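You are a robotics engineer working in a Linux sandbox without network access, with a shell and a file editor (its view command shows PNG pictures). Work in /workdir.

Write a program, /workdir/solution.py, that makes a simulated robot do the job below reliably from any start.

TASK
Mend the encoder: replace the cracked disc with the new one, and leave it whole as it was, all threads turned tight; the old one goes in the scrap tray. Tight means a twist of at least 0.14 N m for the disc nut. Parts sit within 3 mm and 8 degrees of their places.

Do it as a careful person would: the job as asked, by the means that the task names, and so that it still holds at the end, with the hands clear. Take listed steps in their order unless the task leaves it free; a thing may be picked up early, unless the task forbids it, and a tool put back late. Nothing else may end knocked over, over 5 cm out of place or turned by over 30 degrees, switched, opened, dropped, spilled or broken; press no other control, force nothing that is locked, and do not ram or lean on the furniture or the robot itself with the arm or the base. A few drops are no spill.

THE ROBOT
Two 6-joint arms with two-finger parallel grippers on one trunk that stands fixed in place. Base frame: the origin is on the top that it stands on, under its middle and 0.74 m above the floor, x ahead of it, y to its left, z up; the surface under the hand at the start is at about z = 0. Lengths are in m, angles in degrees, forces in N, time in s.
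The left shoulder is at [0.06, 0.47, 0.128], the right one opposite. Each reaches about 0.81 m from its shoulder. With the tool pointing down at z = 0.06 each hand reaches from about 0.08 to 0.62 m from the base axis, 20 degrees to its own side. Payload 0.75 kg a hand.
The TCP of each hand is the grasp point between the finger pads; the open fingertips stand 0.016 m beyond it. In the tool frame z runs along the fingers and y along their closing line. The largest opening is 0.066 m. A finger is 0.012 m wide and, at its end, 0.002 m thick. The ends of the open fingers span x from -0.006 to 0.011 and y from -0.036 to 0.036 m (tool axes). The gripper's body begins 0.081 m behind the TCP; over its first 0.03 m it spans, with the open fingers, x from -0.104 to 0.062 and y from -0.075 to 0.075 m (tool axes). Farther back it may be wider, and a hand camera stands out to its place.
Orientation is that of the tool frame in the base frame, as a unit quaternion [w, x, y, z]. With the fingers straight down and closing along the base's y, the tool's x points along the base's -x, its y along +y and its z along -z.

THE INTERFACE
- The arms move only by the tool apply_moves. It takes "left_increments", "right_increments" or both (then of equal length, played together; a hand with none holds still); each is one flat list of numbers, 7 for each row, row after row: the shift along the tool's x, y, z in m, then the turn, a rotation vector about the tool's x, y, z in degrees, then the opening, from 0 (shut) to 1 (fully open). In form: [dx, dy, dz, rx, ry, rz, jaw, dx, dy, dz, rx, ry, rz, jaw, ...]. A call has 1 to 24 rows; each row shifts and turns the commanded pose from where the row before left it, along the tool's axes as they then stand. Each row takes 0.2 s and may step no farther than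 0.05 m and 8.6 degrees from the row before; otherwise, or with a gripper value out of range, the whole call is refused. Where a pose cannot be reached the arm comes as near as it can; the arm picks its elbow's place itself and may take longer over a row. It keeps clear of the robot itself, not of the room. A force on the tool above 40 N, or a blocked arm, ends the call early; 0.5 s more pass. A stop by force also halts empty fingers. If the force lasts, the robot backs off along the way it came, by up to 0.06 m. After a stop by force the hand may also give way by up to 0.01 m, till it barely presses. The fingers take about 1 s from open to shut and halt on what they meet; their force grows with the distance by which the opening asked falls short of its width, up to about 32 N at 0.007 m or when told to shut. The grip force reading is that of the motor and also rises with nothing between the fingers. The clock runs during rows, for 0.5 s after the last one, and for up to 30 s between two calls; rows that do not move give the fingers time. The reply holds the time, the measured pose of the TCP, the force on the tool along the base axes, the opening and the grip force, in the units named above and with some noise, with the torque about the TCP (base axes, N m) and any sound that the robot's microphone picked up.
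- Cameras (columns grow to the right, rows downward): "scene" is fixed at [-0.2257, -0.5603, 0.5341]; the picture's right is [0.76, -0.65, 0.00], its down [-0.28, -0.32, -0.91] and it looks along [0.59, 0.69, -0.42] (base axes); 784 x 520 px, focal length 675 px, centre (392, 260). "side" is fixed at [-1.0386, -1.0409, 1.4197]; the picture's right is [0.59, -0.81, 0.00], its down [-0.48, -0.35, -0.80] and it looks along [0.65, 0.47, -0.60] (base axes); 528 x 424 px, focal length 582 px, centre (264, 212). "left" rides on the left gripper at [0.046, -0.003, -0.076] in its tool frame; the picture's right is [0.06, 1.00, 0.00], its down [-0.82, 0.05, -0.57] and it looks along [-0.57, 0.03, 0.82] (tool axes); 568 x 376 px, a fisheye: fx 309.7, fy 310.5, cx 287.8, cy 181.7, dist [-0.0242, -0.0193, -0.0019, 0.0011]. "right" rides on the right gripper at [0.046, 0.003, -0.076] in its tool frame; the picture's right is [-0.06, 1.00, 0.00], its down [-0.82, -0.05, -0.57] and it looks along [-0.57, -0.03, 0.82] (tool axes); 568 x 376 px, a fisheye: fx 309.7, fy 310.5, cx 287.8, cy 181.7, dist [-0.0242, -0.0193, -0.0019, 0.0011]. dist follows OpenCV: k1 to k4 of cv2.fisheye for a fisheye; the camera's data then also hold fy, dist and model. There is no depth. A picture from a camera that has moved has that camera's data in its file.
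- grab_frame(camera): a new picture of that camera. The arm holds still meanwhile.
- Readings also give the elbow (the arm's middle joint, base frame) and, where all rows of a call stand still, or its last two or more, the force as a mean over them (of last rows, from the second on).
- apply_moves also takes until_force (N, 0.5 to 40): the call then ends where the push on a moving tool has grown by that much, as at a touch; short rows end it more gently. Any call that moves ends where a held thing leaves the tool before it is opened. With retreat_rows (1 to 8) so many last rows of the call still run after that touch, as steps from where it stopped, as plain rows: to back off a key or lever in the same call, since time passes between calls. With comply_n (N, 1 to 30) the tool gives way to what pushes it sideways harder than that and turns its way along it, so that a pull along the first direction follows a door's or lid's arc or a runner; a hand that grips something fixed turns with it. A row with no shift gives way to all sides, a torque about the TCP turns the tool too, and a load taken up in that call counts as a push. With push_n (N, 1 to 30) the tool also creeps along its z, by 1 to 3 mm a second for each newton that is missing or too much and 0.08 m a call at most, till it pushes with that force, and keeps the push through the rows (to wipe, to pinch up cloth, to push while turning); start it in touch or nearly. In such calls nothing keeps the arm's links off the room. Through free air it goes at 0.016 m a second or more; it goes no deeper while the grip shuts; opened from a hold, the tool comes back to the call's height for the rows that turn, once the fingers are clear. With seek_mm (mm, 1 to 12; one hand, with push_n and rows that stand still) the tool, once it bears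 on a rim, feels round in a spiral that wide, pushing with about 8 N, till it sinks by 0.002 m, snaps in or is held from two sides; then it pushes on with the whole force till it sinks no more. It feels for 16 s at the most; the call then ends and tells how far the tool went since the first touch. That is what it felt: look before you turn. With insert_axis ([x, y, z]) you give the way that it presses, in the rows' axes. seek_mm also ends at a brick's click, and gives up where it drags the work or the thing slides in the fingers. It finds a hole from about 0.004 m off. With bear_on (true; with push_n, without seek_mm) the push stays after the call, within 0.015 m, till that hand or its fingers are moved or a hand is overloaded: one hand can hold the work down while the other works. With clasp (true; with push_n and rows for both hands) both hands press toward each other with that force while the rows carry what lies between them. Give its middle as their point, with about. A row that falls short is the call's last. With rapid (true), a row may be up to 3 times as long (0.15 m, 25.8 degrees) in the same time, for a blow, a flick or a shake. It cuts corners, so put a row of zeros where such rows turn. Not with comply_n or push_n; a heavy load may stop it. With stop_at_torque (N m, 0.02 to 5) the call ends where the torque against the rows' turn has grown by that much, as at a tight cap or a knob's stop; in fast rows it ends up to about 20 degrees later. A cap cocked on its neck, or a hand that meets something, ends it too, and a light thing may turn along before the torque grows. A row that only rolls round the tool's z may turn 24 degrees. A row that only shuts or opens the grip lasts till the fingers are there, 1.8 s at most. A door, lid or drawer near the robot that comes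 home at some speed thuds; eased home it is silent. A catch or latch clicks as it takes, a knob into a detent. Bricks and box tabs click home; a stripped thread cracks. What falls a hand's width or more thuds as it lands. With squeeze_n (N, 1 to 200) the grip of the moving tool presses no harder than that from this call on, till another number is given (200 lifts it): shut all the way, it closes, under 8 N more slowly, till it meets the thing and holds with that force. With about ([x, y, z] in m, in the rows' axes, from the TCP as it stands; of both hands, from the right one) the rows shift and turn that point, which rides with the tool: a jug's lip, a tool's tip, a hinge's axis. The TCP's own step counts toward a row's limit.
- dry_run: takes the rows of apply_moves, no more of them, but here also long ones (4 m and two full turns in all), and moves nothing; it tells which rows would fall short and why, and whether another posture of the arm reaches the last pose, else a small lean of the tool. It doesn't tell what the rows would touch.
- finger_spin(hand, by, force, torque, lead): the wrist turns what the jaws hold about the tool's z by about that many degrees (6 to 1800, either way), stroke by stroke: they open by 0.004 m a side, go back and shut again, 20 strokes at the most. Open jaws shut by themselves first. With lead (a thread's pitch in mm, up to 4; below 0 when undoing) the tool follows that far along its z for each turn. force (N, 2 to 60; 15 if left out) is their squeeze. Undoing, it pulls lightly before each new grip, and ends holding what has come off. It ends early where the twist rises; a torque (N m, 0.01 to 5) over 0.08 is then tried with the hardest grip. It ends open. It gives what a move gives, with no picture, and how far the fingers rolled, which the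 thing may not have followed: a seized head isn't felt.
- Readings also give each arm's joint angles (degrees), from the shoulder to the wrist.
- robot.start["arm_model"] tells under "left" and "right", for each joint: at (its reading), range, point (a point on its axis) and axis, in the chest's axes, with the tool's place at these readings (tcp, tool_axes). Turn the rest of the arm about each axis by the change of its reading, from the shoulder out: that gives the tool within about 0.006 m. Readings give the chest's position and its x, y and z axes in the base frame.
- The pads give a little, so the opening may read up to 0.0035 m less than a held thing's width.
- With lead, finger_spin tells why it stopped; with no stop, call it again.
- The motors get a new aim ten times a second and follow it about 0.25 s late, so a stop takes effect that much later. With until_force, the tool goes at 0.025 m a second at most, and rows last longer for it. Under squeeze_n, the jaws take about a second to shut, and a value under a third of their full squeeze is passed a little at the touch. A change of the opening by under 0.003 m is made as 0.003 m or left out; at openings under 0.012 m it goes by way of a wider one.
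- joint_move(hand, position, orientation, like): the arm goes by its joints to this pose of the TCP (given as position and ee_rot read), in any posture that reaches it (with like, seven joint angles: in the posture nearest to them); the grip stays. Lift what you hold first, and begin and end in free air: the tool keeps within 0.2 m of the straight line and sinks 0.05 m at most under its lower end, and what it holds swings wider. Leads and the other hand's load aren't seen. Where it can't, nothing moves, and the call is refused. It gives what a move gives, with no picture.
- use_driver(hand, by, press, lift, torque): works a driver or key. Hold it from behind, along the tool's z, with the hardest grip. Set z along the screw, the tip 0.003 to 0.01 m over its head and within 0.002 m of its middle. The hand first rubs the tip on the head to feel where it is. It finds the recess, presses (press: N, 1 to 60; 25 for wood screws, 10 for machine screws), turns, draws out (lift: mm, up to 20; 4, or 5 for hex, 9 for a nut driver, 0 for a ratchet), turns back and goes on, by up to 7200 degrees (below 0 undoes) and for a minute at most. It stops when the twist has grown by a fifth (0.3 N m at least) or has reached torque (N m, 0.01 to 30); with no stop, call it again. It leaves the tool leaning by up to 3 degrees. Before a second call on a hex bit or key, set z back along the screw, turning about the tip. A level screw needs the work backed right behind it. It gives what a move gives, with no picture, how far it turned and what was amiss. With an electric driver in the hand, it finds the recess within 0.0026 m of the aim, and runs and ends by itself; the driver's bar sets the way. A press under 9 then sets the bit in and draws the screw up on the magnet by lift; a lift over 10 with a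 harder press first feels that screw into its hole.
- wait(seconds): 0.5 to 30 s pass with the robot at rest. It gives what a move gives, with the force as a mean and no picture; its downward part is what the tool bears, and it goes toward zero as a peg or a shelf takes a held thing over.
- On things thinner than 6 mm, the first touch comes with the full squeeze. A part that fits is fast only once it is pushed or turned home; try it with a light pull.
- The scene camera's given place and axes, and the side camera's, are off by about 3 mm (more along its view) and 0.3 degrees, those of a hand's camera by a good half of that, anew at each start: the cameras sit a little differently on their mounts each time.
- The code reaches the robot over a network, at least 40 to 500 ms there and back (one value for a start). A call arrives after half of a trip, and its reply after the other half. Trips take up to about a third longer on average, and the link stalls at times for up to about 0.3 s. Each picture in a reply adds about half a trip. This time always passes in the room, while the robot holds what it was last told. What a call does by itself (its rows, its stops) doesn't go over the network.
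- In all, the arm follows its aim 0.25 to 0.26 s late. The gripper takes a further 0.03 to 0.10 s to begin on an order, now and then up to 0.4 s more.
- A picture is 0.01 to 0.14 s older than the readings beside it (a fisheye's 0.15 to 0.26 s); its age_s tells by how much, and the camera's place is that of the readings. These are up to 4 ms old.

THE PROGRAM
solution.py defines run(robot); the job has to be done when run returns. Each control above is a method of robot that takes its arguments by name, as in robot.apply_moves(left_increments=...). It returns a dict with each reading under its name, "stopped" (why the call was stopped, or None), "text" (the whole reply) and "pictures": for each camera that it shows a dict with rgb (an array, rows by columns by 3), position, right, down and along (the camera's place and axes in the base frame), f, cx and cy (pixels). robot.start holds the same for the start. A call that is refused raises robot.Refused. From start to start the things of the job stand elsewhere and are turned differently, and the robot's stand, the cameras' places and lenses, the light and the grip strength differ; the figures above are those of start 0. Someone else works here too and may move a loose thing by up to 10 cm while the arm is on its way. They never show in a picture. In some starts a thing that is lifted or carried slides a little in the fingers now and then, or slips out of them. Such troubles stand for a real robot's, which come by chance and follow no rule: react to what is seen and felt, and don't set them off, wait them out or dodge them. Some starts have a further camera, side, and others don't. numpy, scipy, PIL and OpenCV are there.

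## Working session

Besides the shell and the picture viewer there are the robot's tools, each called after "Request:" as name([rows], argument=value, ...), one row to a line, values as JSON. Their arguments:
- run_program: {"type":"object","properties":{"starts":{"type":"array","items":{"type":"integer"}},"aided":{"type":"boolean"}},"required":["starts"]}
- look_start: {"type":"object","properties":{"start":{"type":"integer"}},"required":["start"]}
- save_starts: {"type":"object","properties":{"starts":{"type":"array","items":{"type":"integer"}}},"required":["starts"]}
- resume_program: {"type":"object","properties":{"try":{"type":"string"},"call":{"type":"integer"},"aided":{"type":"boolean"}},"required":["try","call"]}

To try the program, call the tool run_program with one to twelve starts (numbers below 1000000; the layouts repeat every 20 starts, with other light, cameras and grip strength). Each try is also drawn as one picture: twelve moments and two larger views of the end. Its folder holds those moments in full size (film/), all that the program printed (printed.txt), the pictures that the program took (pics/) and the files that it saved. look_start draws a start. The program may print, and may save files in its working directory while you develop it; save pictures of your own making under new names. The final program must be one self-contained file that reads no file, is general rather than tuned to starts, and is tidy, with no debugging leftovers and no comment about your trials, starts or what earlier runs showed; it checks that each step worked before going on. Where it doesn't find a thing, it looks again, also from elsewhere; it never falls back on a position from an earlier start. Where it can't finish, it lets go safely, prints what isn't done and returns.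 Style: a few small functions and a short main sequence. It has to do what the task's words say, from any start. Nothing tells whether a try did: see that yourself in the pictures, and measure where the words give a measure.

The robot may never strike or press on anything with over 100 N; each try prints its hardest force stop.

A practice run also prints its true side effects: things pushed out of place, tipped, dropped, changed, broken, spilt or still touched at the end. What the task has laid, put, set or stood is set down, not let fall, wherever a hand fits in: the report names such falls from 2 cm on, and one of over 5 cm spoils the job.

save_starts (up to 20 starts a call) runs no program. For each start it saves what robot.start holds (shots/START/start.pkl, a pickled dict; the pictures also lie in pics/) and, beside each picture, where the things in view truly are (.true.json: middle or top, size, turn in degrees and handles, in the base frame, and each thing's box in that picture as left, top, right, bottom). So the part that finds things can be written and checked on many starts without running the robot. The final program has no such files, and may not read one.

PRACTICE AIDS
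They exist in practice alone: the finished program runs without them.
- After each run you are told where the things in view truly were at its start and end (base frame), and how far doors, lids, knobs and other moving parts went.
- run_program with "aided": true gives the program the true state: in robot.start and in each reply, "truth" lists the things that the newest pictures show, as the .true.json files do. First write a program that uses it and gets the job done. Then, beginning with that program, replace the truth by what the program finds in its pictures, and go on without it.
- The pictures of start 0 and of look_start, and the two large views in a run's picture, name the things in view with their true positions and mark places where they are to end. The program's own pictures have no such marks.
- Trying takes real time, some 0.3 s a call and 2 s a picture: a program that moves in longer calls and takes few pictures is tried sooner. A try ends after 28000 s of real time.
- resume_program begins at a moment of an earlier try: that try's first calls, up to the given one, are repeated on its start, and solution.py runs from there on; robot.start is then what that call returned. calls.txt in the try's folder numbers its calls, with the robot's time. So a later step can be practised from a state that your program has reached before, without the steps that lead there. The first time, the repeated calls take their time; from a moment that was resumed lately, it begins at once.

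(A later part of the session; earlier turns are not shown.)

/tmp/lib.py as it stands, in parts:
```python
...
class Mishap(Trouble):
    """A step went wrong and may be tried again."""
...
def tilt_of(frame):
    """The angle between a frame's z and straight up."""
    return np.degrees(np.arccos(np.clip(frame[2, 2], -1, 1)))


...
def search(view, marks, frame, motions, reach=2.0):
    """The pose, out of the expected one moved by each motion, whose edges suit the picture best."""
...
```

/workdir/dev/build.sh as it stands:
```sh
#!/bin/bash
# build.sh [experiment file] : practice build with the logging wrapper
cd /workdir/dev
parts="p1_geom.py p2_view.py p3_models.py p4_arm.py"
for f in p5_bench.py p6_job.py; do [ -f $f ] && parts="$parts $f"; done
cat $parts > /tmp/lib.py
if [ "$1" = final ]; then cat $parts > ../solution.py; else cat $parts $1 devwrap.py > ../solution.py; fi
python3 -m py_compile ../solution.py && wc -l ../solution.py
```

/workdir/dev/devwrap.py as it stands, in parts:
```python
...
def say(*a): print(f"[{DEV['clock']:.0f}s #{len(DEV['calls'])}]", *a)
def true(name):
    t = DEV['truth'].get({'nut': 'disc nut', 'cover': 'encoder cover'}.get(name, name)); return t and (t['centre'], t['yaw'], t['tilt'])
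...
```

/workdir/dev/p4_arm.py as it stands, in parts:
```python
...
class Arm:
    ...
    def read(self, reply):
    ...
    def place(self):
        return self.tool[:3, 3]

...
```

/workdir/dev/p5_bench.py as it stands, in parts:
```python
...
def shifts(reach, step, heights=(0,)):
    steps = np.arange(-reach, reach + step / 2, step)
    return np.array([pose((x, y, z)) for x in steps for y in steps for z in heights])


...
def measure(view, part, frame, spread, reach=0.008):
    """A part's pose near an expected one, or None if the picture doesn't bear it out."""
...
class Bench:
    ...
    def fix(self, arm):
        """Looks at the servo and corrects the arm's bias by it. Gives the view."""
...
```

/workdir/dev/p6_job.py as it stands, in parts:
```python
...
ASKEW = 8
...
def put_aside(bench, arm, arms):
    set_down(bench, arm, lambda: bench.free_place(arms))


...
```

```bash
cd /workdir; cat dev/p4_arm.py dev/p5_bench.py
```

```text
# ---------------------------------------------------------------- an arm

JOINTS = [0, 1, 3, 4, 5, 6]
FULL_OPENING = 0.066
PAD = 0.0015
TIPS = (PAD, 0, 0.016)
SLACK = np.r_[0.0001, 0.0001, 0.0015, np.radians([1.6, 1.6, 1.6])]
DEAD_BAND = np.array([0.09, 1.0, 0.36, 0.1, 0.18, 0.18])
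SAG = np.array([0, 0.7, -0.2, 0, 0, 0])
STRETCH = 0.592
ROLL_LIMIT = 165
SAFE_HEIGHT = 0.2
FELT = 7
ROUGHLY = dict(across=0.01, height=0.012, angle=3)


def upright(place, yaw=0.0, lean=0.0):
    """A pose of the tool with the fingers down, or leaning away from the camera's side."""
    return pose(place, (0, 0, yaw)) @ pose(turn=(0, 180 + lean, 0))


class Arm:
    """An arm, steered in true coordinates.

    Its joints truly stand at their readings plus a bias, which the pictures tell. Each sticks until
    its command leads it by its dead band; lead keeps track of where in that band the command lies.
    """

    def __init__(self, robot, hand):
        self.robot, self.hand = robot, hand
        model, chest = robot.start['arm_model'][hand], np.array(robot.start['chest position'])
        self.zero, self.points = np.array(model['at'])[JOINTS], np.array(model['point'])[JOINTS] + chest
        self.axes = np.array(model['axis'])[JOINTS]
        self.axes /= np.linalg.norm(self.axes, axis=1, keepdims=True)
        self.home = pose(model['tcp'] + chest, turn_of(np.array(model['tool_axes']).T))
        self.shoulder, self.side = self.points[1], np.sign(self.points[1, 1])
        self.bias, self.lead = np.zeros(6), np.zeros(6)
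        self.opening, self.held, self.in_hand, self.snapped = FULL_OPENING, None, None, False
        self.read(robot.start)
        self.bench, self.mount = None, None

    def forward(self, joints, spot=(0, 0, 0)):
        """The tool's pose at these joint angles, and how a spot on it moves per degree of each."""
        chain, columns = np.eye(4), []
        for point, axis, angle in zip(self.points, self.axes, joints - self.zero):
            columns.append((moved(chain, point), chain[:3, :3] @ axis))
            chain = chain @ about(point, np.r_[0, 0, 0, axis * angle])
        tool = chain @ self.home
        return tool, np.radians([np.r_[np.cross(axis, moved(tool, spot) - point), axis] for point, axis in columns]).T

    def inverse(self, target, joints):
        for _ in range(40):
            tool, slopes = self.forward(joints)
            miss = np.r_[target[:3, 3] - tool[:3, 3], np.radians(turn_of(target @ np.linalg.inv(tool)))]
            if np.linalg.norm(miss) < 1e-6:
                break
            step = np.linalg.solve(slopes.T @ slopes + 1e-8 * np.eye(6), slopes.T @ miss)
            joints = joints + step * min(1, 15 / np.abs(step).max())
            joints[2] = max(joints[2], 5)
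        return joints

    def read(self, reply):
        w, x, y, z = reply[self.hand + '_ee_rot']
        self.reading = pose(reply[self.hand + '_position'], Rotation.from_quat([x, y, z, w]).as_rotvec(degrees=True))
        self.joints = self.inverse(self.reading, np.array(reply[self.hand + '_joint angles'])[JOINTS])
        self.gap = reply[self.hand + '_finger_gap']
        self.force = np.array(reply[self.hand + '_wrist_force'])
        self.twist = np.array(reply[self.hand + '_wrist_torque']) @ self.reading[:3, 2]
        self.stopped = reply['stopped']
        self.snapped |= 'snap' in (reply.get('heard') or '')

    @property
    def tool(self):
        return self.forward(self.joints + self.bias)[0]

    @property
    def place(self):
        return self.tool[:3, 3]

    @property
    def yaw(self):
        return yaw_of(self.tool)

    @property
    def wrist(self):
        """The angle of the last joint about the tool's z."""
        return -self.side * self.joints[5]

    def wrist_at(self, target):
        x, y, _ = target[:3, 3] - self.shoulder
        return (np.degrees(np.arctan2(y, x)) - yaw_of(target) + 180) % 360 - 180

    def reaches(self, target):
        wrist = moved(target @ np.linalg.inv(self.home), self.points[4])
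        return np.linalg.norm(wrist - self.shoulder) < STRETCH

    def leaned(self, target):
        """The pose, with the tool leaning outward as far as the arm needs to get there."""
        across = np.cross(target[:3, 3] - self.shoulder, [0, 0, 1])
        for angle in range(0, 46, 3):
            out = about(target[:3, 3], np.r_[0, 0, 0, angle * across / np.linalg.norm(across)]) @ target
            if self.reaches(out):
                break
        return out

    def aim(self, target):
        """The joints' readings for a pose. The stiffer joints stay put where the others come near enough."""
        goal = self.inverse(target, self.joints + self.bias) - self.bias
        slopes = self.forward(goal + self.bias, TIPS)[1] / SLACK[:, None]
        wanted = slopes @ (goal - self.joints)
        for moving in ([0, 4], [0, 3, 4, 5], [0, 2, 4], [0, 2, 3, 4, 5]):
            change = np.zeros(6)
            change[moving] = np.linalg.lstsq(slopes[:, moving], wanted, rcond=None)[0]
            left = wanted - slopes @ change
            if max(np.linalg.norm(left[:3]), np.linalg.norm(left[3:])) < 1:
                return self.joints + change
        return goal

    @staticmethod
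    def taken_up(motion, lead):
        way = np.sign(motion)
        return np.where(np.abs(motion) > 0.06, way * np.maximum(DEAD_BAND, way * lead), lead * [1, 0, 1, 1, 1, 1])

    def play(self, rows, free=True, **options):
        """Runs rows of six increments and an opening, and notes how far the command then leads."""
        frame, before = self.forward(self.joints + self.lead - SAG)[0], self.reading
        flat = [float(value) for row in rows for value in (*row[:6], np.clip(row[6] / FULL_OPENING, 0, 1))]
        self.read(self.robot.apply_moves(**{self.hand + '_increments': flat}, **options))
        for row in rows:
            frame = frame @ pose(row[:3], row[3:6])
        if 'push_n' in options:
            frame = pose(self.reading[:3, 3] - before[:3, 3]) @ frame
        self.lead = self.inverse(frame, self.joints) - self.joints + SAG
        if 'measured one' in (self.stopped or ''):
            self.lead = SAG.copy()
        elif free or self.stopped:
            self.lead = self.lead.clip(-DEAD_BAND, DEAD_BAND)
        if self.held and self.gap < self.held.width - 0.006:
            part, self.held = self.held, None
            part.place, part.lost = self.place * [1, 1, 0], True
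            raise Mishap(f'the {part.name} slipped out of the fingers')

    def drive(self, goal, speed=0.04, rest=2, **options):
        """One straight move toward these joint readings, with the dead bands taken up first."""
        lead = self.taken_up(goal - self.joints, self.lead)
        now, taut, end = (self.forward(q - SAG)[0] for q in (self.joints + self.lead, self.joints + lead, goal + lead))
        way, turn = end[:3, 3] - taut[:3, 3], turn_of(end @ np.linalg.inv(taut))
        count = int(np.ceil(max(np.linalg.norm(way) / speed, np.linalg.norm(turn) / 7, 1e-3)))
        steps = np.r_[np.ones(count), [0.5, 0.2] if np.linalg.norm(way) > 0.015 else []]
        frames = [now] + [pose(now[:3, 3] + 0.5 * (taut - now)[:3, 3], turn_of(taut))] * int(np.linalg.norm((taut - now)[:3, 3]) > 0.04)
        frames += [about(taut[:3, 3], np.r_[way, turn] * share) @ taut for share in np.r_[0, np.cumsum(steps)] / steps.sum()]
        changes = [np.linalg.inv(a) @ b for a, b in zip(frames, frames[1:])] + [np.eye(4)] * rest
        rows = [[*change[:3, 3], *turn_of(change), self.opening] for change in changes]
        for first in range(0, len(rows), 24):
            self.play(rows[first:first + 24], **options)
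            if self.stopped:
                break

    def shift(self, target, **options):
        self.drive(self.aim(target), **options)

    def dip(self, depth):
        """Lowers the tool by the shoulder alone. That is straight down at the shaft, which is as high as the shoulder."""
        self.drive(self.joints - np.eye(6)[1] * depth / self.forward(self.joints)[1][2, 1], speed=0.003, free=False)

    def miss(self, target):
        """How far the fingertips are from a pose: across, in height, and in angle."""
        off = moved(self.tool, TIPS) - moved(target, TIPS)
        return np.hypot(*off[:2]), abs(off[2]), np.linalg.norm(turn_of(target @ np.linalg.inv(self.tool)))

    def go(self, target, across=0.002, height=0.003, angle=2.2, tries=5, **options):
        """Moves until the tool reads to be at the pose."""
        for _ in range(tries):
            if np.all(np.less(self.miss(target), (across, height, angle))):
                return True
            self.shift(target, **options)
            if self.stopped:
                return False
        return np.all(np.less(self.miss(target), (across, height, angle)))

    def travel(self, target, **limits):
        """Goes to a pose, over the top of the servo unless it is near."""
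        if self.miss(target)[0] > 0.03 or self.miss(target)[2] > 25:
            if self.place[2] < SAFE_HEIGHT:
                self.rise(SAFE_HEIGHT - self.place[2], rest=0)
            if abs(self.wrist_at(target) - self.wrist) > 100:
                self.roll(self.wrist_at(target))
            if target[2, 3] < SAFE_HEIGHT:
                self.shift(self.leaned(pose((0, 0, SAFE_HEIGHT - target[2, 3])) @ target), rest=0)
        self.go(self.leaned(target), **limits)

    def rest(self):
        self.travel(upright((0.25, 0.33 * self.side, 0.28)), **ROUGHLY)

    def rise(self, height, **options):
        self.shift(self.leaned(pose((0, 0, height)) @ self.tool), **options)

    def roll(self, to, advance=0.0, pace=24, **options):
        """Rolls the last joint to this angle about the pads' middle, advancing by so much for each turn."""
        angle = to - self.wrist
        count = int(np.ceil(abs(angle) / pace))
        step = about(np.array([PAD, 0, 0]), np.array([0, 0, advance / 360, 0, 0, 1]) * angle / count)
        self.play([[*step[:3, 3], *turn_of(step), self.opening]] * count, **options)

    def hold(self, rows, **options):
        self.play([[0, 0, 0, 0, 0, 0, self.opening]] * rows, **options)

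    def jaws(self, opening, **options):
        self.opening = opening
        self.hold(1, **options)

    def picture(self):
        return self.robot.grab_frame(camera=self.hand)['pictures'][self.hand]

    def calibrate(self, shots):
        """Learns the bench's colour and, from the fingertips, the camera's true place on the hand."""
        pictures = [picture for picture, _ in shots]
        mounts = [np.linalg.inv(self.forward(joints)[0]) @ camera_pose(picture) for picture, joints in shots]
        self.bench = bench_colour(pictures)
        self.mount = pose(np.median([m[:3, 3] for m in mounts], axis=0), np.median([turn_of(m) for m in mounts], axis=0))
        lightest = dict(pictures[0], rgb=np.max([p['rgb'] for p in pictures], axis=0))
        view = View(lightest, self.bench, np.eye(4), self.mount, self.gap)
        view.fingers[:] = 0
        tips = [Edge((FINGERTIP + [0, self.gap / 2, 0]) * [1, side, 1], (-1, 0, 0), 0.15, noise=1.0, closed=False) for side in (1, -1)]
        steps = np.arange(-0.006, 0.0061, 0.0005)
        seen, _ = search(view, tips, np.eye(4), np.array([pose((x, y, 0)) for x in steps for y in steps]))
        seen, agree = fit(view, tips, seen, [0.002, 0.002, 0.002, 0, 0, 0], (4, 3, 2))
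        if min(agree) > 0.6:
            self.mount = np.linalg.inv(seen) @ self.mount

    def view(self, picture, joints):
        return View(picture, self.bench, self.forward(joints + self.bias)[0], self.mount, self.gap)

    def look(self):
        return self.view(self.picture(), self.joints)

    def anchor(self, view, joints, seen, true):
        """Sets the bias so that what the view has seen at one pose lies at its true one."""
        view.set_tool(true @ np.linalg.inv(seen) @ view.tool)
        self.bias = self.inverse(view.tool, joints + self.bias) - joints

    def load(self):
        """The bodies of the held part, as they lie now."""
        return [moved(self.tool @ self.in_hand, body) for body in self.held.bodies] if self.held else []

    def underside(self):
        return (self.tool @ self.in_hand)[:3, 3]

    def holding_at(self, place, yaw):
        """The tool's pose that has the held part upright at this place."""
        return pose(place, (0, 0, yaw)) @ np.linalg.inv(self.in_hand)

    def settle(self):
        """Lets the tool sink until it bears lightly on something."""
        still = 0
        for _ in range(12):
            before = self.place[2]
            self.hold(5, push_n=3)
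            still = still + 1 if before - self.place[2] < 0.001 else 0
            if still > (0 if self.force[2] > FELT else 2):
                break
        self.hold(3, push_n=1)

    def is_stopped(self, depth):
        """Whether something keeps the tool from going this far down, or up. It feels in small steps."""
        start, way = self.place[2], np.sign(depth)
        for _ in range(16):
            before = self.place[2]
            self.dip(0.0025 * way)
            if (start - self.place[2]) / depth > 1:
                return False
            if self.force[2] * way > FELT and abs(before - self.place[2]) < 0.001:
                break
        return True


# ---------------------------------------------------------------- finding things

SERVO_SPREAD = [0.004] * 3 + [2] * 3
SERVO_PIVOT = (0, 0, 0.13)
GRIPPER_BODY = [(x, y, -0.081) for x in np.linspace(-0.104, 0.062, 8) for y in np.linspace(-0.075, 0.075, 7)]
KNUCKLES = [(0, -0.045, 0), (0, 0.045, 0)]


def apart(a, b):
    return np.linalg.norm((np.asarray(a) - b)[..., :2], axis=-1)


def shifts(reach, step, heights=(0,)):
    steps = np.arange(-reach, reach + step / 2, step)
    return np.array([pose((x, y, z)) for x in steps for y in steps for z in heights])


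def on_map(layer, points):
    return map_coordinates(layer, np.moveaxis((points - MAP[0, 0])[..., :2] / CELL, -1, 0), order=1, mode='nearest')


def depth_in(mask):
    """How far each cell lies inside a mask."""
    return cv2.distanceTransform(mask.astype(np.uint8), cv2.DIST_L2, 5) * CELL


def blue_patches(view):
    """The size and the middle of each patch that may be the fitted cover."""
    *tints, seen = view.from_above(0.135)
    count, labels = cv2.connectedComponents((seen & (is_blue(*tints) > 0.5)).astype(np.uint8))
    patches = [MAP[labels == k] for k in range(1, count)]
    return [(len(cells), cells.mean(axis=0)) for cells in patches if len(cells) * CELL ** 2 > 0.001]


def fit_servo(view, guesses, cover_on):
    """The servo's pose near one of some expected ones, or None if the picture bears none out."""
    marks, angles = servo_marks(cover_on), range(-8, 9, 2)
    tilts = np.array([about(moved(guesses[0], SERVO_PIVOT), np.r_[0, 0, 0, a, b, 0]) for a in angles for b in angles])
    best = sorted((search(view, marks[:2], guess, tilts, 3) for guess in guesses), key=lambda pair: -pair[1])[:2]
    fits = [fit(view, marks, frame, SERVO_SPREAD, (8, 5, 3), SERVO_PIVOT) for frame in [guesses[0]] + [pair[0] for pair in best]]
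    frame, agree = fit(view, marks, max(fits, key=lambda pair: sum(pair[1]))[0], SERVO_SPREAD, (3, 2), SERVO_PIVOT)
    say('   servo', view.number, np.array(agree), moved(frame, SERVO_PIVOT) * 1000, turn_of(frame))
    return frame if agree[0] > 0.75 and max(agree[1:3]) > 0.7 else None


def find_servo(view, guess):
    """The pose of a covered servo that stands about here and is turned in any way, or None."""
    top = servo_marks(True)[3:]
    frame, _ = search(view, top, pose(guess), shifts(0.04, 0.004), 4)
    frame, _ = fit(view, top, frame, [0.01] * 3 + [0] * 3, (10, 6, 3))
    return fit_servo(view, [frame @ pose(turn=(0, 0, yaw)) for yaw in range(-90, 90, 5)], True)


def sight(view, part, behind):
    """The places where a view shows something of this part's size and tint lying on the bench or in a tray."""
    *tints, seen = view.from_above(part.height / 2, behind)
    beyond = np.hypot(*np.mgrid[-45:46, -45:46]) * CELL - part.radius
    inner, outer = np.float32(beyond < 0), np.float32((beyond > 0.006) & (beyond < 0.016 + part.height / 4))

    def total(layer, kernel):
        return cv2.filter2D(np.float32(layer * seen), -1, kernel, borderType=cv2.BORDER_CONSTANT)

    tint = part.tint(*tints)
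    score = (total(tint, inner) / (total(1, inner) + 1)
             - total(np.maximum(tint, 1 - is_ground(*tints)), outer) / (total(1, outer) + 1))
    score *= (total(1, inner) > 0.6 * inner.sum()) & (total(1, outer) > 0.3 * outer.sum())
    peaks = (score > 0.55) & (score == cv2.dilate(score, np.ones((21, 21))))
    say('   sight', view.number, part.name, MAP[peaks][:, :2].ravel() * 1000, score[peaks], f'{score.max():.2f}')
    return MAP[peaks][np.argsort(-score[peaks])]


def measure(view, part, frame, spread, reach=0.008):
    """A part's pose near an expected one, or None if the picture doesn't bear it out."""
    frame, _ = search(view, part.marks, frame, shifts(reach, 0.001, (-0.003, 0, 0.003)))
    frame, agree = fit(view, part.marks, frame, spread, (4, 3, 2), (0, 0, part.height / 2))
    say('   measure', view.number, part.name, np.array(agree), frame[:3, 3] * 1000, turn_of(frame))
    note(view, part.name, frame)
    return frame if agree[0] > 0.7 else None


def spot(view, part, places):
    """A part's pose at the first of these places where the picture bears it out, or None."""
    frames = (measure(view, part, pose(place), [0.004, 0.004, 0.006, 1, 1, 0]) for place in places)
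    return next((frame for frame in frames if frame is not None), None)


class Bench:
    """The two arms, and what their cameras have shown of the bench."""

    def __init__(self, robot):
        self.arms = [Arm(robot, 'right'), Arm(robot, 'left')]
        self.cover, self.nut = make_cover(), make_nut()
        self.old, self.new = make_disc('cracked disc', is_copper, True), make_disc('new disc', is_steel, False)
        self.parts = [self.cover, self.nut, self.old, self.new]
        self.servo = self.worker = self.clearance = None
        self.bare, self.red = np.zeros((2, *MAP.shape[:2]), bool)

    def use(self, arm):
        """Makes room for an arm."""
        for other in self.arms:
            if other is not arm:
                other.rest()
        return arm

    def peer(self, arm, place):
        """A picture from high over a place, and the joint angles that go with it."""
        self.use(arm).travel(upright((*place[:2], 0.27)), **ROUGHLY)
        return arm.picture(), arm.joints

    def survey(self):
        """Finds the servo with each hand, and learns where the bench is clear."""
        views = []
        for arm in self.arms:
            shots = [self.peer(arm, (x, y * arm.side)) for x, y in ((0.29, 0.13), (0.19, 0.13), (0.09, 0.13), (0, 0.22))]
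            arm.calibrate(shots)
            further = [(x, y * arm.side) for y in (0.03, 0.23) for x in (0.14, 0.24)]
            while not self.first_fix(arm, shots):
                if not further:
                    raise Trouble('the servo was not found')
                shots.append(self.peer(arm, further.pop(0)))
            views += [arm.view(*shot) for shot in shots]
        self.draw_maps(views)
        self.worker = self.nearest(self.servo[:3, 3])
        self.hunt(self.new, views)

    def first_fix(self, arm, shots):
        views = [(arm.view(*shot), shot[1]) for shot in shots]
        patches = [(size, guess, *view) for view in views for size, guess in blue_patches(view[0])]
        for _, guess, view, joints in sorted(patches, key=lambda patch: -patch[0]):
            seen = find_servo(view, guess)
            if seen is None:
                continue
            if self.servo is None:
                level = about(view.tool[:3, 3], np.r_[0, 0, 0, np.degrees(np.cross(seen[:3, 2], [0, 0, 1]))]) @ seen
                self.servo = pose(level[:3, 3] * [1, 1, 0], turn_of(level) * [0, 0, 1])
            if seen[:3, 0] @ self.servo[:3, 0] < 0:
                seen = seen @ pose(turn=(0, 0, 180))
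            arm.anchor(view, joints, seen, self.servo)
            say('first fix', arm.hand, self.servo[:3, 3] * 1000, turn_of(self.servo), 'bias', arm.bias)
            return True
        return False

    def draw_maps(self, views):
        """Maps the bare bench, the red tray, and how far each cell is from what the gripper's body could meet."""
        taken = np.zeros_like(self.bare)
        for view in views:
            *tints, seen = view.from_above(0, self.servo_bodies())
            self.bare |= seen & (is_bench(*tints) > 0.5)
            self.red |= seen & (is_red(*tints) > 0.5)
            taken |= seen & (is_ground(*tints) < 0.5)
        tall = depth_in(depth_in(~taken) < 0.005) > 0.04
        self.bare &= depth_in(~tall) > 0.04
        self.clearance = np.min([apart(MAP, self.axis(0)) - 0.04, apart(MAP, 0) - 0.05, depth_in(~tall) - depth_in(tall)], axis=0)

    def nearest(self, place):
        return min(self.arms, key=lambda arm: apart(arm.shoulder, place))

    def room(self, places, yaw, lean=0):
        """How well a hand that is low at these places clears what stands round them."""
        places, turned = np.asarray(places)[..., None, :], upright((0, 0, 0), yaw, lean)
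        room = on_map(self.clearance, places + moved(turned, GRIPPER_BODY)).min(axis=-1)
        if not (self.cover.fitted or self.cover.lost):
            beside = apart(places + moved(turned, KNUCKLES), self.cover.place).min(axis=-1) - self.cover.radius
            room = np.minimum(room, np.where(apart(places, self.cover.place)[..., 0] > self.cover.radius, beside, 1))
        return np.minimum(room, 0.004 if lean else 0.03) - 1e-4 * (abs(yaw) + lean)

    def stance(self, arm, place, leans=(0, 15, 30)):
        """The yaw and the lean that suit a hand best at a place on the bench."""
        def merit(stance):
            tool = upright(np.add(place, [0, 0, 0.02]), *stance)
            return arm.reaches(tool) and abs(arm.wrist_at(tool)) < 150, self.room(place, *stance)

        return max(((yaw, lean) for yaw in range(-180, 180, 15) for lean in leans), key=merit)

    def inspect(self, place, arm=None):
        """Looks at a place from above, and brings the maps up to date there. Gives the view."""
        arm = arm or self.nearest(place)
        view = arm.view(*self.peer(arm, np.add(place, [0.015 if arm.held else -0.02, 0, 0])))
        *tints, seen = view.from_above(0, self.servo_bodies() + arm.load())
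        near = seen & (apart(MAP, place) < 0.05)
        self.bare[near] = is_bench(*tints)[near] > 0.5
        self.red[seen] = is_red(*tints)[seen] > 0.5
        note(view, 'inspect', pose(place))
        return view

    @staticmethod
    def stands(near):
        """Places to look at, from the nearest on."""
        places = [(x, y, 0) for x in (0, 0.1, 0.2, 0.3) for y in (-0.3, -0.18, -0.06, 0.06, 0.18, 0.3)]
        return [near] + sorted((p for p in places if apart(p, 0) > 0.11), key=lambda p: apart(p, near))

    def free_place(self, arms):
        """A bare place near the servo which these arms reach with ease."""
        places = MAP[::4, ::4][depth_in(self.bare)[::4, ::4] > 0.04]
        places = np.array([p for p in places if all(arm.reaches(upright(p + [0, 0, 0.035])) for arm in arms)])
        if not len(places):
            raise Trouble('no place on the bench is free')
        merit = np.max([self.room(places, yaw) for yaw in range(-90, 91, 15)], axis=0) - 0.05 * apart(places, self.axis(0))
        merit += np.minimum(on_map(depth_in(self.bare), places), 0.06) / 2
        for arm in arms:
            merit -= 0.2 * np.maximum(np.abs(apart(places, arm.shoulder) - 0.37) - 0.08, 0)
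        for part in self.parts:
            if not part.fitted and not any(arm.held is part for arm in arms):
                merit -= 0.5 * np.maximum(0.08 + part.radius - apart(places, part.place), 0)
        return places[merit.argmax()]

    def scrap_depth(self):
        """How far each cell lies inside the red tray."""
        red = depth_in(depth_in(~self.red) < 0.012) > 0.012
        tray = np.zeros(red.shape, np.uint8)
        outlines = cv2.findContours(red.astype(np.uint8), cv2.RETR_EXTERNAL, cv2.CHAIN_APPROX_SIMPLE)[0]
        for outline in sorted(outlines, key=cv2.contourArea)[-1:]:
            cv2.fillConvexPoly(tray, cv2.convexHull(outline), 1)
        return depth_in(tray)

    def scrap_place(self, arm=None):
        """The middle of the scrap tray, which is looked for unless enough of it is mapped."""
        stands = self.stands(MAP[np.unravel_index(self.scrap_depth().argmax(), self.red.shape)] if self.red.any() else self.axis(0))
        for stand in stands:
            depth = self.scrap_depth()
            if depth.max() > 0.04:
                return MAP[depth > depth.max() - 0.003].mean(axis=0) + [0, 0, 0.004]
            if arm is None or self.nearest(stand) is arm:
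                self.inspect(stand, arm)
        raise Trouble('the scrap tray was not found')

    def hunt(self, part, views=()):
        """Looks for a part, first in these views, then where it was last and farther and farther from there."""
        if part.place is not None and apart(part.place, self.axis(0)) < 0.04 and self.is_on_servo(part):
            return
        for view in chain(views, map(self.inspect, self.stands(self.axis(0) if part.place is None else part.place))):
            places = sight(view, part, self.servo_bodies())
            frame = spot(view, part, [place for place in places if on_map(self.clearance, place[None]) > 0.01])
            if frame is not None:
                part.place, part.lost = frame[:3, 3] * [1, 1, 0], False
                say('found', part.name, part.place * 1000, true(part.name))
                return
        raise Trouble(f'the {part.name} was not found')

    def is_on_servo(self, part):
        """Looks whether a lost part has fallen onto the shaft, and notes its height if so."""
        self.use(self.worker).travel(upright(self.axis(SAFE_HEIGHT)), **ROUGHLY)
        frame = spot(self.worker.look(), part, [self.axis(part.seat), self.axis(part.mouth)])
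        if frame is not None and apart(frame[:3, 3], self.axis(0)) < 0.006:
            part.fitted, part.lost, part.level = True, False, np.clip(frame[2, 3], part.seat, part.mouth)
        return part.fitted

    def fix(self, arm):
        """Looks at the servo and corrects the arm's bias by it. Gives the view."""
        for _ in range(3):
            view = arm.look()
            clear = view.blind
            view.hide(arm.load())
            top = servo_marks(self.cover.fitted)[-1 if self.cover.fitted else 0]
            shifted, _ = search(view, [top], self.servo, shifts(0.02, 0.002, (-0.008, 0, 0.008)), 3)
            seen = fit_servo(view, [self.servo, shifted], self.cover.fitted)
            if seen is not None:
                arm.anchor(view, arm.joints, seen, self.servo)
                note(view, 'servo+cover' if self.cover.fitted else 'servo', self.servo)
                view.blind = clear
                return view
            arm.rise(0.015)
        raise Trouble('the servo could not be made out')

    def servo_bodies(self):
        top = drum(0.028, 0.1, 0.146 if self.cover.fitted else 0.125)
        return [moved(self.servo, body) for body in (PLATE, block(0.03, 0.03, 0, 0.1), top)]

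    def axis(self, height):
        """The point of the servo's axis at this height."""
        return moved(self.servo, (0, 0, height))
```

```bash
cd /workdir; cat dev/p6_job.py dev/devwrap.py
```

```text
# ---------------------------------------------------------------- handling parts

ASKEW = 8


def grip_pose(part, place, stance=(0, 0), above=0.0):
    return upright(np.add(place, [0, 0, part.grip - 0.01]), *stance) @ pose((-PAD, 0, -0.01 - above))


def clear_of(part):
    """How far over its grip pose the hand has to be for the fingertips to be clear of a part."""
    return part.height + 0.024 - part.grip


def open_for(arm, part):
    arm.held, opening = None, min(part.width + 0.016, FULL_OPENING)
    if arm.opening != opening:
        arm.jaws(opening)


def grip(arm, part, place, stance=(0, 0), across=0.0012):
    """Lowers the open fingers round a part and shuts them."""
    arm.go(grip_pose(part, place, stance), across, 0.002, speed=0.015)
    in_hand = np.linalg.inv(arm.tool) @ pose(place, (0, 0, arm.yaw))
    arm.jaws(0, squeeze_n=part.squeeze)
    say('grip', part.name, f'gap {arm.gap * 1000:.1f}', in_hand[:3, 3] * 1000)
    if abs(arm.gap - part.width) > 0.002:
        release(arm, part)
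        raise Mishap(f'the fingers missed the {part.name}')
    in_hand[1, 3] = 0
    arm.held, arm.in_hand = part, in_hand


def release(arm, part):
    open_for(arm, part)
    arm.rise(clear_of(part) + 0.015, speed=0.015)


def pick_up(bench, arm, part):
    """Picks a part up from the bench, looking at it twice on the way down."""
    stance = bench.stance(arm, part.place)
    say('stance', part.name, stance, bench.room(part.place, *stance))
    open_for(bench.use(arm), part)
    arm.travel(grip_pose(part, part.place, stance, clear_of(part) + 0.06), **ROUGHLY)
    view, part.lost = arm.look(), True
    places = [place for place in sight(view, part, bench.servo_bodies()) if apart(place, part.place) < 0.03]
    frame = spot(view, part, places + [part.place])
    if frame is not None:
        arm.go(grip_pose(part, frame[:3, 3], stance, clear_of(part) + 0.003))
        frame = measure(arm.look(), part, frame, [0.003, 0.003, 0.004, 1, 1, 0], 0.004)
    if frame is None:
        raise Mishap(f'the {part.name} is not where it was')
    part.place = frame[:3, 3]
    grip(arm, part, part.place, stance)
    part.lost = False
    arm.rise(0.03, speed=0.015)


def set_down(bench, arm, choose):
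    """Stands the held part at the place that choose gives, once a look has borne the choice out."""
    part, place = arm.held, choose()
    for _ in range(6):
        bench.inspect(place, arm)
        seen, place = place, choose()
        say('choose', seen * 1000, place * 1000)
        if apart(seen, place) > 0.025:
            continue
        yaw, _ = bench.stance(arm, place, [0])
        arm.travel(arm.holding_at(place + [0, 0, 0.014], yaw), across=0.004, height=0.005)
        arm.settle()
        say('set down', part.name, arm.underside() * 1000, arm.force, true(part.name))
        if arm.underside()[2] < place[2] + 0.009:
            part.place = arm.underside()
            return release(arm, part)
        bench.bare[apart(MAP, place) < 0.02] = bench.red[apart(MAP, place) < 0.02] = False
        arm.rise(0.05)
    raise Trouble(f'there is nowhere to put the {part.name}')


def put_aside(bench, arm, arms):
    set_down(bench, arm, lambda: bench.free_place(arms))


def grip_fitted(bench, part):
    arm, place = bench.use(bench.worker), bench.axis(part.level)
    open_for(arm, part)
    over = grip_pose(part, place, above=max(clear_of(part), SHAFT_TOP + 0.026 - part.level - part.grip))
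    arm.travel(pose((0, 0, 0.015)) @ over, **ROUGHLY)
    bench.fix(arm)
    arm.go(over)
    bench.fix(arm)
    grip(arm, part, place)


def turn_nut(bench, to, **options):
    """One stroke of the wrist, which follows the thread."""
    arm, start = bench.worker, bench.worker.wrist
    arm.roll(to, PITCH, **options)
    bench.nut.level -= (arm.wrist - start) / 360 * PITCH
    say('stroke', f'level {bench.nut.level * 1000:.1f} twist {arm.twist:.2f} gap {arm.gap * 1000:.1f}', (arm.underside() - bench.axis(0)) * 1000, true('nut'))


def regrip_nut(bench, at):
    """Lets go of the nut and takes it again with the wrist rolled back."""
    arm, nut = bench.worker, bench.nut
    arm.drive(arm.joints, rest=0)
    open_for(arm, nut)
    arm.roll(at)
    grip(arm, nut, bench.axis(nut.level), (arm.yaw, 0), 0.002)


def unscrew(bench):
    arm, nut = bench.worker, bench.nut
    for _ in range(12):
        turn_nut(bench, -ROLL_LIMIT)
        if nut.level > nut.seat + 0.0048 and not arm.is_stopped(-0.004):
            return
        regrip_nut(bench, ROLL_LIMIT)
    raise Trouble('the nut does not come off')


def take_off(bench, part):
    arm = bench.worker
    grip_fitted(bench, part)
    home = arm.wrist
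    if part is bench.nut:
        unscrew(bench)
    part.fitted = False
    arm.rise(SHAFT_TOP + 0.025 - arm.underside()[2], speed=0.008)
    if part is bench.nut:
        arm.roll(home)


def fetch(bench, arm, part):
    """Gets a part into an arm's fingers, by way of the other arm if this one doesn't reach it."""
    while arm.held is not part or tilt_of(arm.in_hand) < 180 - ASKEW:
        holder = next((other for other in bench.arms if other.held is part), None)
        if holder:
            put_aside(bench, holder, [holder, arm])
            pick_up(bench, arm, part)
        elif part.fitted:
            take_off(bench, part)
        elif part.lost:
            bench.hunt(part)
        else:
            pick_up(bench, arm if apart(arm.shoulder, part.place) < 0.55 else bench.nearest(part.place), part)


def line_up(bench, offset):
    """Brings the held part over the shaft, just short of where it meets the servo."""
    arm, part = bench.worker, bench.worker.held
    gripped, height = arm.in_hand, part.mouth + 0.005
    arm.travel(arm.holding_at(bench.axis(SHAFT_TOP + 0.018), 0), across=0.004, height=0.004)
    for _ in range(5):
        frame = measure(bench.fix(arm), part, arm.tool @ gripped, [0.003, 0.001, 0.003, 0, 2, 0], 0.004)
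        if frame is None:
            raise Mishap(f'the {part.name} is not as it was in the fingers')
        arm.in_hand = np.linalg.inv(arm.tool) @ frame
        target = arm.holding_at(bench.axis(height) + [offset, 0, 0], 0)
        say('line up', (frame[:3, 3] - bench.axis(height)) * 1000, turn_of(frame), 'in hand', arm.in_hand[:3, 3] * 1000, true(part.name))
        if np.all(np.less(arm.miss(target), (0.0009, 0.003, 2.5))):
            break
        arm.go(target, 0.0007, 0.0022, tries=6, speed=0.01)


def put_on(bench, part, is_on):
    """Lowers a part onto the servo, a little to either side in turn, until is_on says that it is on."""
    arm = bench.worker
    fetch(bench, arm, part)
    for offset in (0, 0, 0.0015, -0.0015):
        line_up(bench, offset)
        arm.is_stopped(arm.underside()[2] - part.mouth + 0.005)
        say('lowered', (arm.underside() - bench.axis(0)) * 1000, arm.force, true(part.name))
        if is_on():
            part.fitted = True
            return
        arm.rise(SHAFT_TOP + 0.015 - arm.underside()[2], speed=0.008)
    raise Trouble(f'the {part.name} does not go on')


def seat(bench, part):
    """Slides a part down onto its seat, and checks that it lies there."""
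    arm = bench.worker

    def is_home():
        arm.settle()
        say('pressed', (arm.underside() - bench.axis(0)) * 1000, arm.force, true(part.name))
        return arm.underside()[2] < part.seat + 0.0035

    if not part.fitted:
        put_on(bench, part, is_home)
        release(arm, part)
    frame = measure(bench.fix(arm), part, pose(bench.axis(part.seat)), [0.003, 0.003, 0.004, 2, 2, 0], 0.003)
    if frame is not None:
        say('check', (frame[:3, 3] - bench.axis(part.seat)) * 1000, tilt_of(frame), true(part.name))
    if frame is None or np.linalg.norm(frame[:3, 3] - bench.axis(part.seat)) > 0.004 or tilt_of(frame) > 6:
        raise Trouble(f'the {part.name} does not lie on its seat')


def tighten(arm, idle):
    """Turns on in small steps while the twist rises. Gives the most that it has come to."""
    twists = [0, 0, 0]
    while len(twists) < 20 and arm.wrist < ROLL_LIMIT + 5 and np.mean(twists[-3:]) < 1.35 * TIGHT:
        arm.roll(arm.wrist + 3, pace=1.5)
        twists.append(-arm.twist - idle)
        if len(twists) > 6 and np.mean(twists[-3:]) < 0.04:
            break
    say('twist', idle, np.array(twists[3:]), true('nut'))
    return np.convolve(twists, np.ones(3) / 3, 'valid').max()


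# ---------------------------------------------------------------- the job

def park(bench, part):
    fetch(bench, bench.worker, part)
    put_aside(bench, bench.worker, [bench.worker])


def scrap(bench, part):
    arm = bench.nearest(bench.scrap_place())
    fetch(bench, arm, part)
    set_down(bench, arm, lambda: bench.scrap_place(arm))
    places = sight(bench.inspect(part.place), part, bench.servo_bodies())
    say('scrap check', [(p * 1000, on_map(bench.scrap_depth(), p[None])) for p in places])
    if not np.any(on_map(bench.scrap_depth(), places) > 0.012):
        part.lost = True
        raise Mishap(f'the {part.name} is not seen in the scrap tray')


def screw_on(bench, nut):
    arm = bench.worker

    def has_taken():
        home, nut.level = arm.wrist, SHAFT_TOP - 0.0025
        turn_nut(bench, ROLL_LIMIT, pace=14, stop_at_torque=0.08)
        if arm.is_stopped(-0.003):
            return True
        arm.rise(0.01)
        arm.roll(home)
        return False

    if nut.fitted:
        grip_fitted(bench, nut)
    else:
        put_on(bench, nut, has_taken)
    idle = [0.05]
    for _ in range(12):
        regrip_nut(bench, -ROLL_LIMIT)
        turn_nut(bench, ROLL_LIMIT, pace=14, stop_at_torque=0.06)
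        if not arm.stopped:
            idle.append(-arm.twist)
        elif tighten(arm, np.median(idle)) > 1.15 * TIGHT:
            arm.drive(arm.joints, rest=0)
            return release(arm, nut)
    raise Trouble('the nut does not get tight')


def snap_on(bench, cover):
    """Seats the cover and presses on its top until it is heard to snap."""
    arm = bench.worker
    arm.snapped = False
    seat(bench, cover)
    arm.jaws(0.02)
    top = upright(bench.axis(cover.seat + cover.height + TIPS[2])) @ pose((-PAD, 0, 0))
    arm.go(pose((0, 0, 0.006)) @ top)
    arm.settle()
    for force in (16, 22, 28):
        if not arm.snapped:
            arm.hold(10, push_n=force)
            say('push', force, arm.force, (arm.place - top[:3, 3]) * 1000, true('cover'))
    arm.hold(8, push_n=1)
    arm.rise(0.04)
    if not arm.snapped:
        raise Trouble('the cover was not heard to snap')


def attempt(step, *arguments):
    for tries_left in range(4, -1, -1):
        try:
            return step(*arguments)
        except Mishap as mishap:
            if not tries_left:
                raise
            print(f'Once more, as {mishap}.')


def let_go(bench, arm):
    """Frees a hand: what it holds stays on the servo if it is fitted, and else is put down."""
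    try:
        if arm.held and not arm.held.fitted:
            put_aside(bench, arm, [arm])
    except Trouble:
        arm.settle()
    if arm.held:
        release(arm, arm.held)


def run(robot):
    bench = Bench(robot)
    keep(bench)
    steps = [('finding the servo and the new disc', Bench.survey),
             ('taking the cover off', park, bench.cover),
             ('taking the nut off', park, bench.nut),
             ('scrapping the cracked disc', scrap, bench.old),
             ('fitting the new disc', seat, bench.new),
             ('tightening the nut', screw_on, bench.nut),
             ('closing the cover', snap_on, bench.cover)]
    try:
        while steps:
            attempt(steps[0][1], bench, *steps[0][2:])
            steps.pop(0)
        print('The encoder is mended.')
    except (Trouble, robot.Refused) as trouble:
        print(f'Stopped, as {trouble}. Not done: ' + ', '.join(step[0] for step in steps) + '.')
    for arm in bench.arms:
        let_go(bench, arm)
        arm.rest()


# ---- practice only
import pickle, atexit, time as _time
np.set_printoptions(suppress=True, precision=2, linewidth=220)
DEV = dict(calls=[], views=[], truth={}, clock=0)
class Logged:
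    def __init__(s, robot):
        s.robot, s.start, s.Refused = robot, robot.start, robot.Refused
        DEV['start'] = {k: v for k, v in robot.start.items() if k != 'pictures'}
        s.note(robot.start)
    def note(s, r):
        for t in r.get('truth') or []: DEV['truth'][t['name']] = t
        DEV['clock'] = r.get('clock', DEV['clock'])
    def __getattr__(s, name):
        def call(**kw):
            snapshot(); r = getattr(s.robot, name)(**kw); s.note(r)
            DEV['calls'].append((name, kw, {k: v for k, v in r.items() if k != 'pictures'}))
            extra = [l for l in r['text'].split('\n') if l.startswith(('heard', 'stopped'))]
            if extra: say('  #', len(DEV['calls']), ' | '.join(extra)[:150])
            return r
        return call
def say(*a): print(f"[{DEV['clock']:.0f}s #{len(DEV['calls'])}]", *a)
def true(name):
    t = DEV['truth'].get({'nut': 'disc nut', 'cover': 'encoder cover'}.get(name, name)); return t and (t['centre'], t['yaw'], t['tilt'])
_look = Arm.view
def _view(self, picture, joints):
    v = _look(self, picture, joints)
    v.number = len(DEV['views'])
    DEV['views'].append(dict(picture=dict(picture, rgb=cv2.imencode('.png', picture['rgb'])[1]), bench=self.bench, tool=v.tool, mount=self.mount, gap=self.gap, hand=self.hand, joints=joints, bias=self.bias, call=len(DEV['calls']),
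                             held=self.held and self.held.name, in_hand=self.in_hand, truth=dict(DEV['truth'])))
    return v
Arm.view = _view
_shift = Arm.shift
DEV['shifts'] = []
def _logged_shift(self, target, *a, **k):
    q0, l0 = self.joints, self.lead; goal = self.aim(target)
    try: _shift(self, target, *a, **k)
    finally: DEV['shifts'].append(dict(hand=self.hand, q0=q0, lead0=l0, goal=goal, q1=self.joints, lead1=self.lead, off=moved(self.tool,TIPS)-moved(target,TIPS), k=k, stopped=self.stopped, call=len(DEV['calls']), F=self.force))
Arm.shift = _logged_shift
DEV['notes'] = []
def note(view, name, frame): DEV['notes'].append((view.number, name, frame, view.tool))
DEV['states'] = {}
def keep(bench): DEV_BENCH.append(bench)
DEV_BENCH = []
def snapshot():
    if not DEV_BENCH: return
    b = DEV_BENCH[0]
    DEV['states'][len(DEV['calls'])] = dict(
        servo=b.servo, worker=b.worker and b.worker.hand,
        things={t.name: (t.place, t.fitted, t.level, t.lost) for t in b.parts},
        arms={a.hand: dict(bias=a.bias, lead=a.lead, opening=a.opening, held=a.held and a.held.name, in_hand=a.in_hand, bench=a.bench, mount=a.mount) for a in b.arms})
    DEV['maps'] = dict(bare=b.bare, red=b.red, clearance=b.clearance)
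_run = run
def run(robot):
    try: _run(Logged(robot))
    finally: snapshot(); pickle.dump(DEV, open('dev.pkl', 'wb'))
```

```bash
cd /workdir/dev && python3 - <<'E'
import re
p=open('p6_job.py').read()
p=p.replace('''ASKEW = 8


def grip_pose''','''def grip_pose''')
p=p.replace("    while arm.held is not part or tilt_of(arm.in_hand) < 180 - ASKEW:\n","    while arm.held is not part or not arm.holds_well():\n")
p=p.replace('''        frame = measure(bench.fix(arm), part, arm.tool @ gripped, [0.003, 0.001, 0.003, 0, 2, 0], 0.004)
        if frame is None:
            raise Mishap(f'the {part.name} is not as it was in the fingers')
        arm.in_hand = np.linalg.inv(arm.tool) @ frame
''','''        frame = measure(bench.fix(arm), part, arm.tool @ gripped, [0.003, 0.001, 0.003, 0, 2, 0], 0.004, 0.009)
        if frame is not None:
            arm.in_hand = np.linalg.inv(arm.tool) @ frame
        if frame is None or not arm.holds_well():
            say('moved in hand', arm.in_hand[:3, 3] * 1000, tilt_of(arm.in_hand), true(part.name))
            put_aside(bench, arm, [arm])
            raise Mishap(f'the {part.name} has moved in the fingers')
''')
p=p.replace("if arm.underside()[2] < place[2] + 0.009:","if arm.underside()[2] < place[2] + 0.012:")
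open('p6_job.py','w').write(p)
p=open('p5_bench.py').read()
p=p.replace('''def measure(view, part, frame, spread, reach=0.008):
    """A part's pose near an expected one, or None if the picture doesn't bear it out."""
    frame, _ = search(view, part.marks, frame, shifts(reach, 0.001, (-0.003, 0, 0.003)))''','''def measure(view, part, frame, spread, reach=0.008, lower=0.003):
    """A part's pose near an expected one, or None if the picture doesn't bear it out."""
    frame, _ = search(view, part.marks, frame, shifts(reach, 0.001, np.arange(-lower, 0.004, 0.003)))''')
open('p5_bench.py','w').write(p)
p=open('p4_arm.py').read()
p=p.replace('''    def underside(self):''','''    def holds_well(self):
        return tilt_of(self.in_hand) > 180 - ASKEW and self.in_hand[2, 3] < self.held.grip + SLID

    def underside(self):''')
p=p.replace("FELT = 7\n","FELT = 7\nASKEW = 8\nSLID = 0.005\n")
open('p4_arm.py','w').write(p)
E
./build.sh; head -8 p6_job.py
```

```text
1304 ../solution.py


# ---------------------------------------------------------------- handling parts

def grip_pose(part, place, stance=(0, 0), above=0.0):
    return upright(np.add(place, [0, 0, part.grip - 0.01]), *stance) @ pose((-PAD, 0, -0.01 - above))
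```

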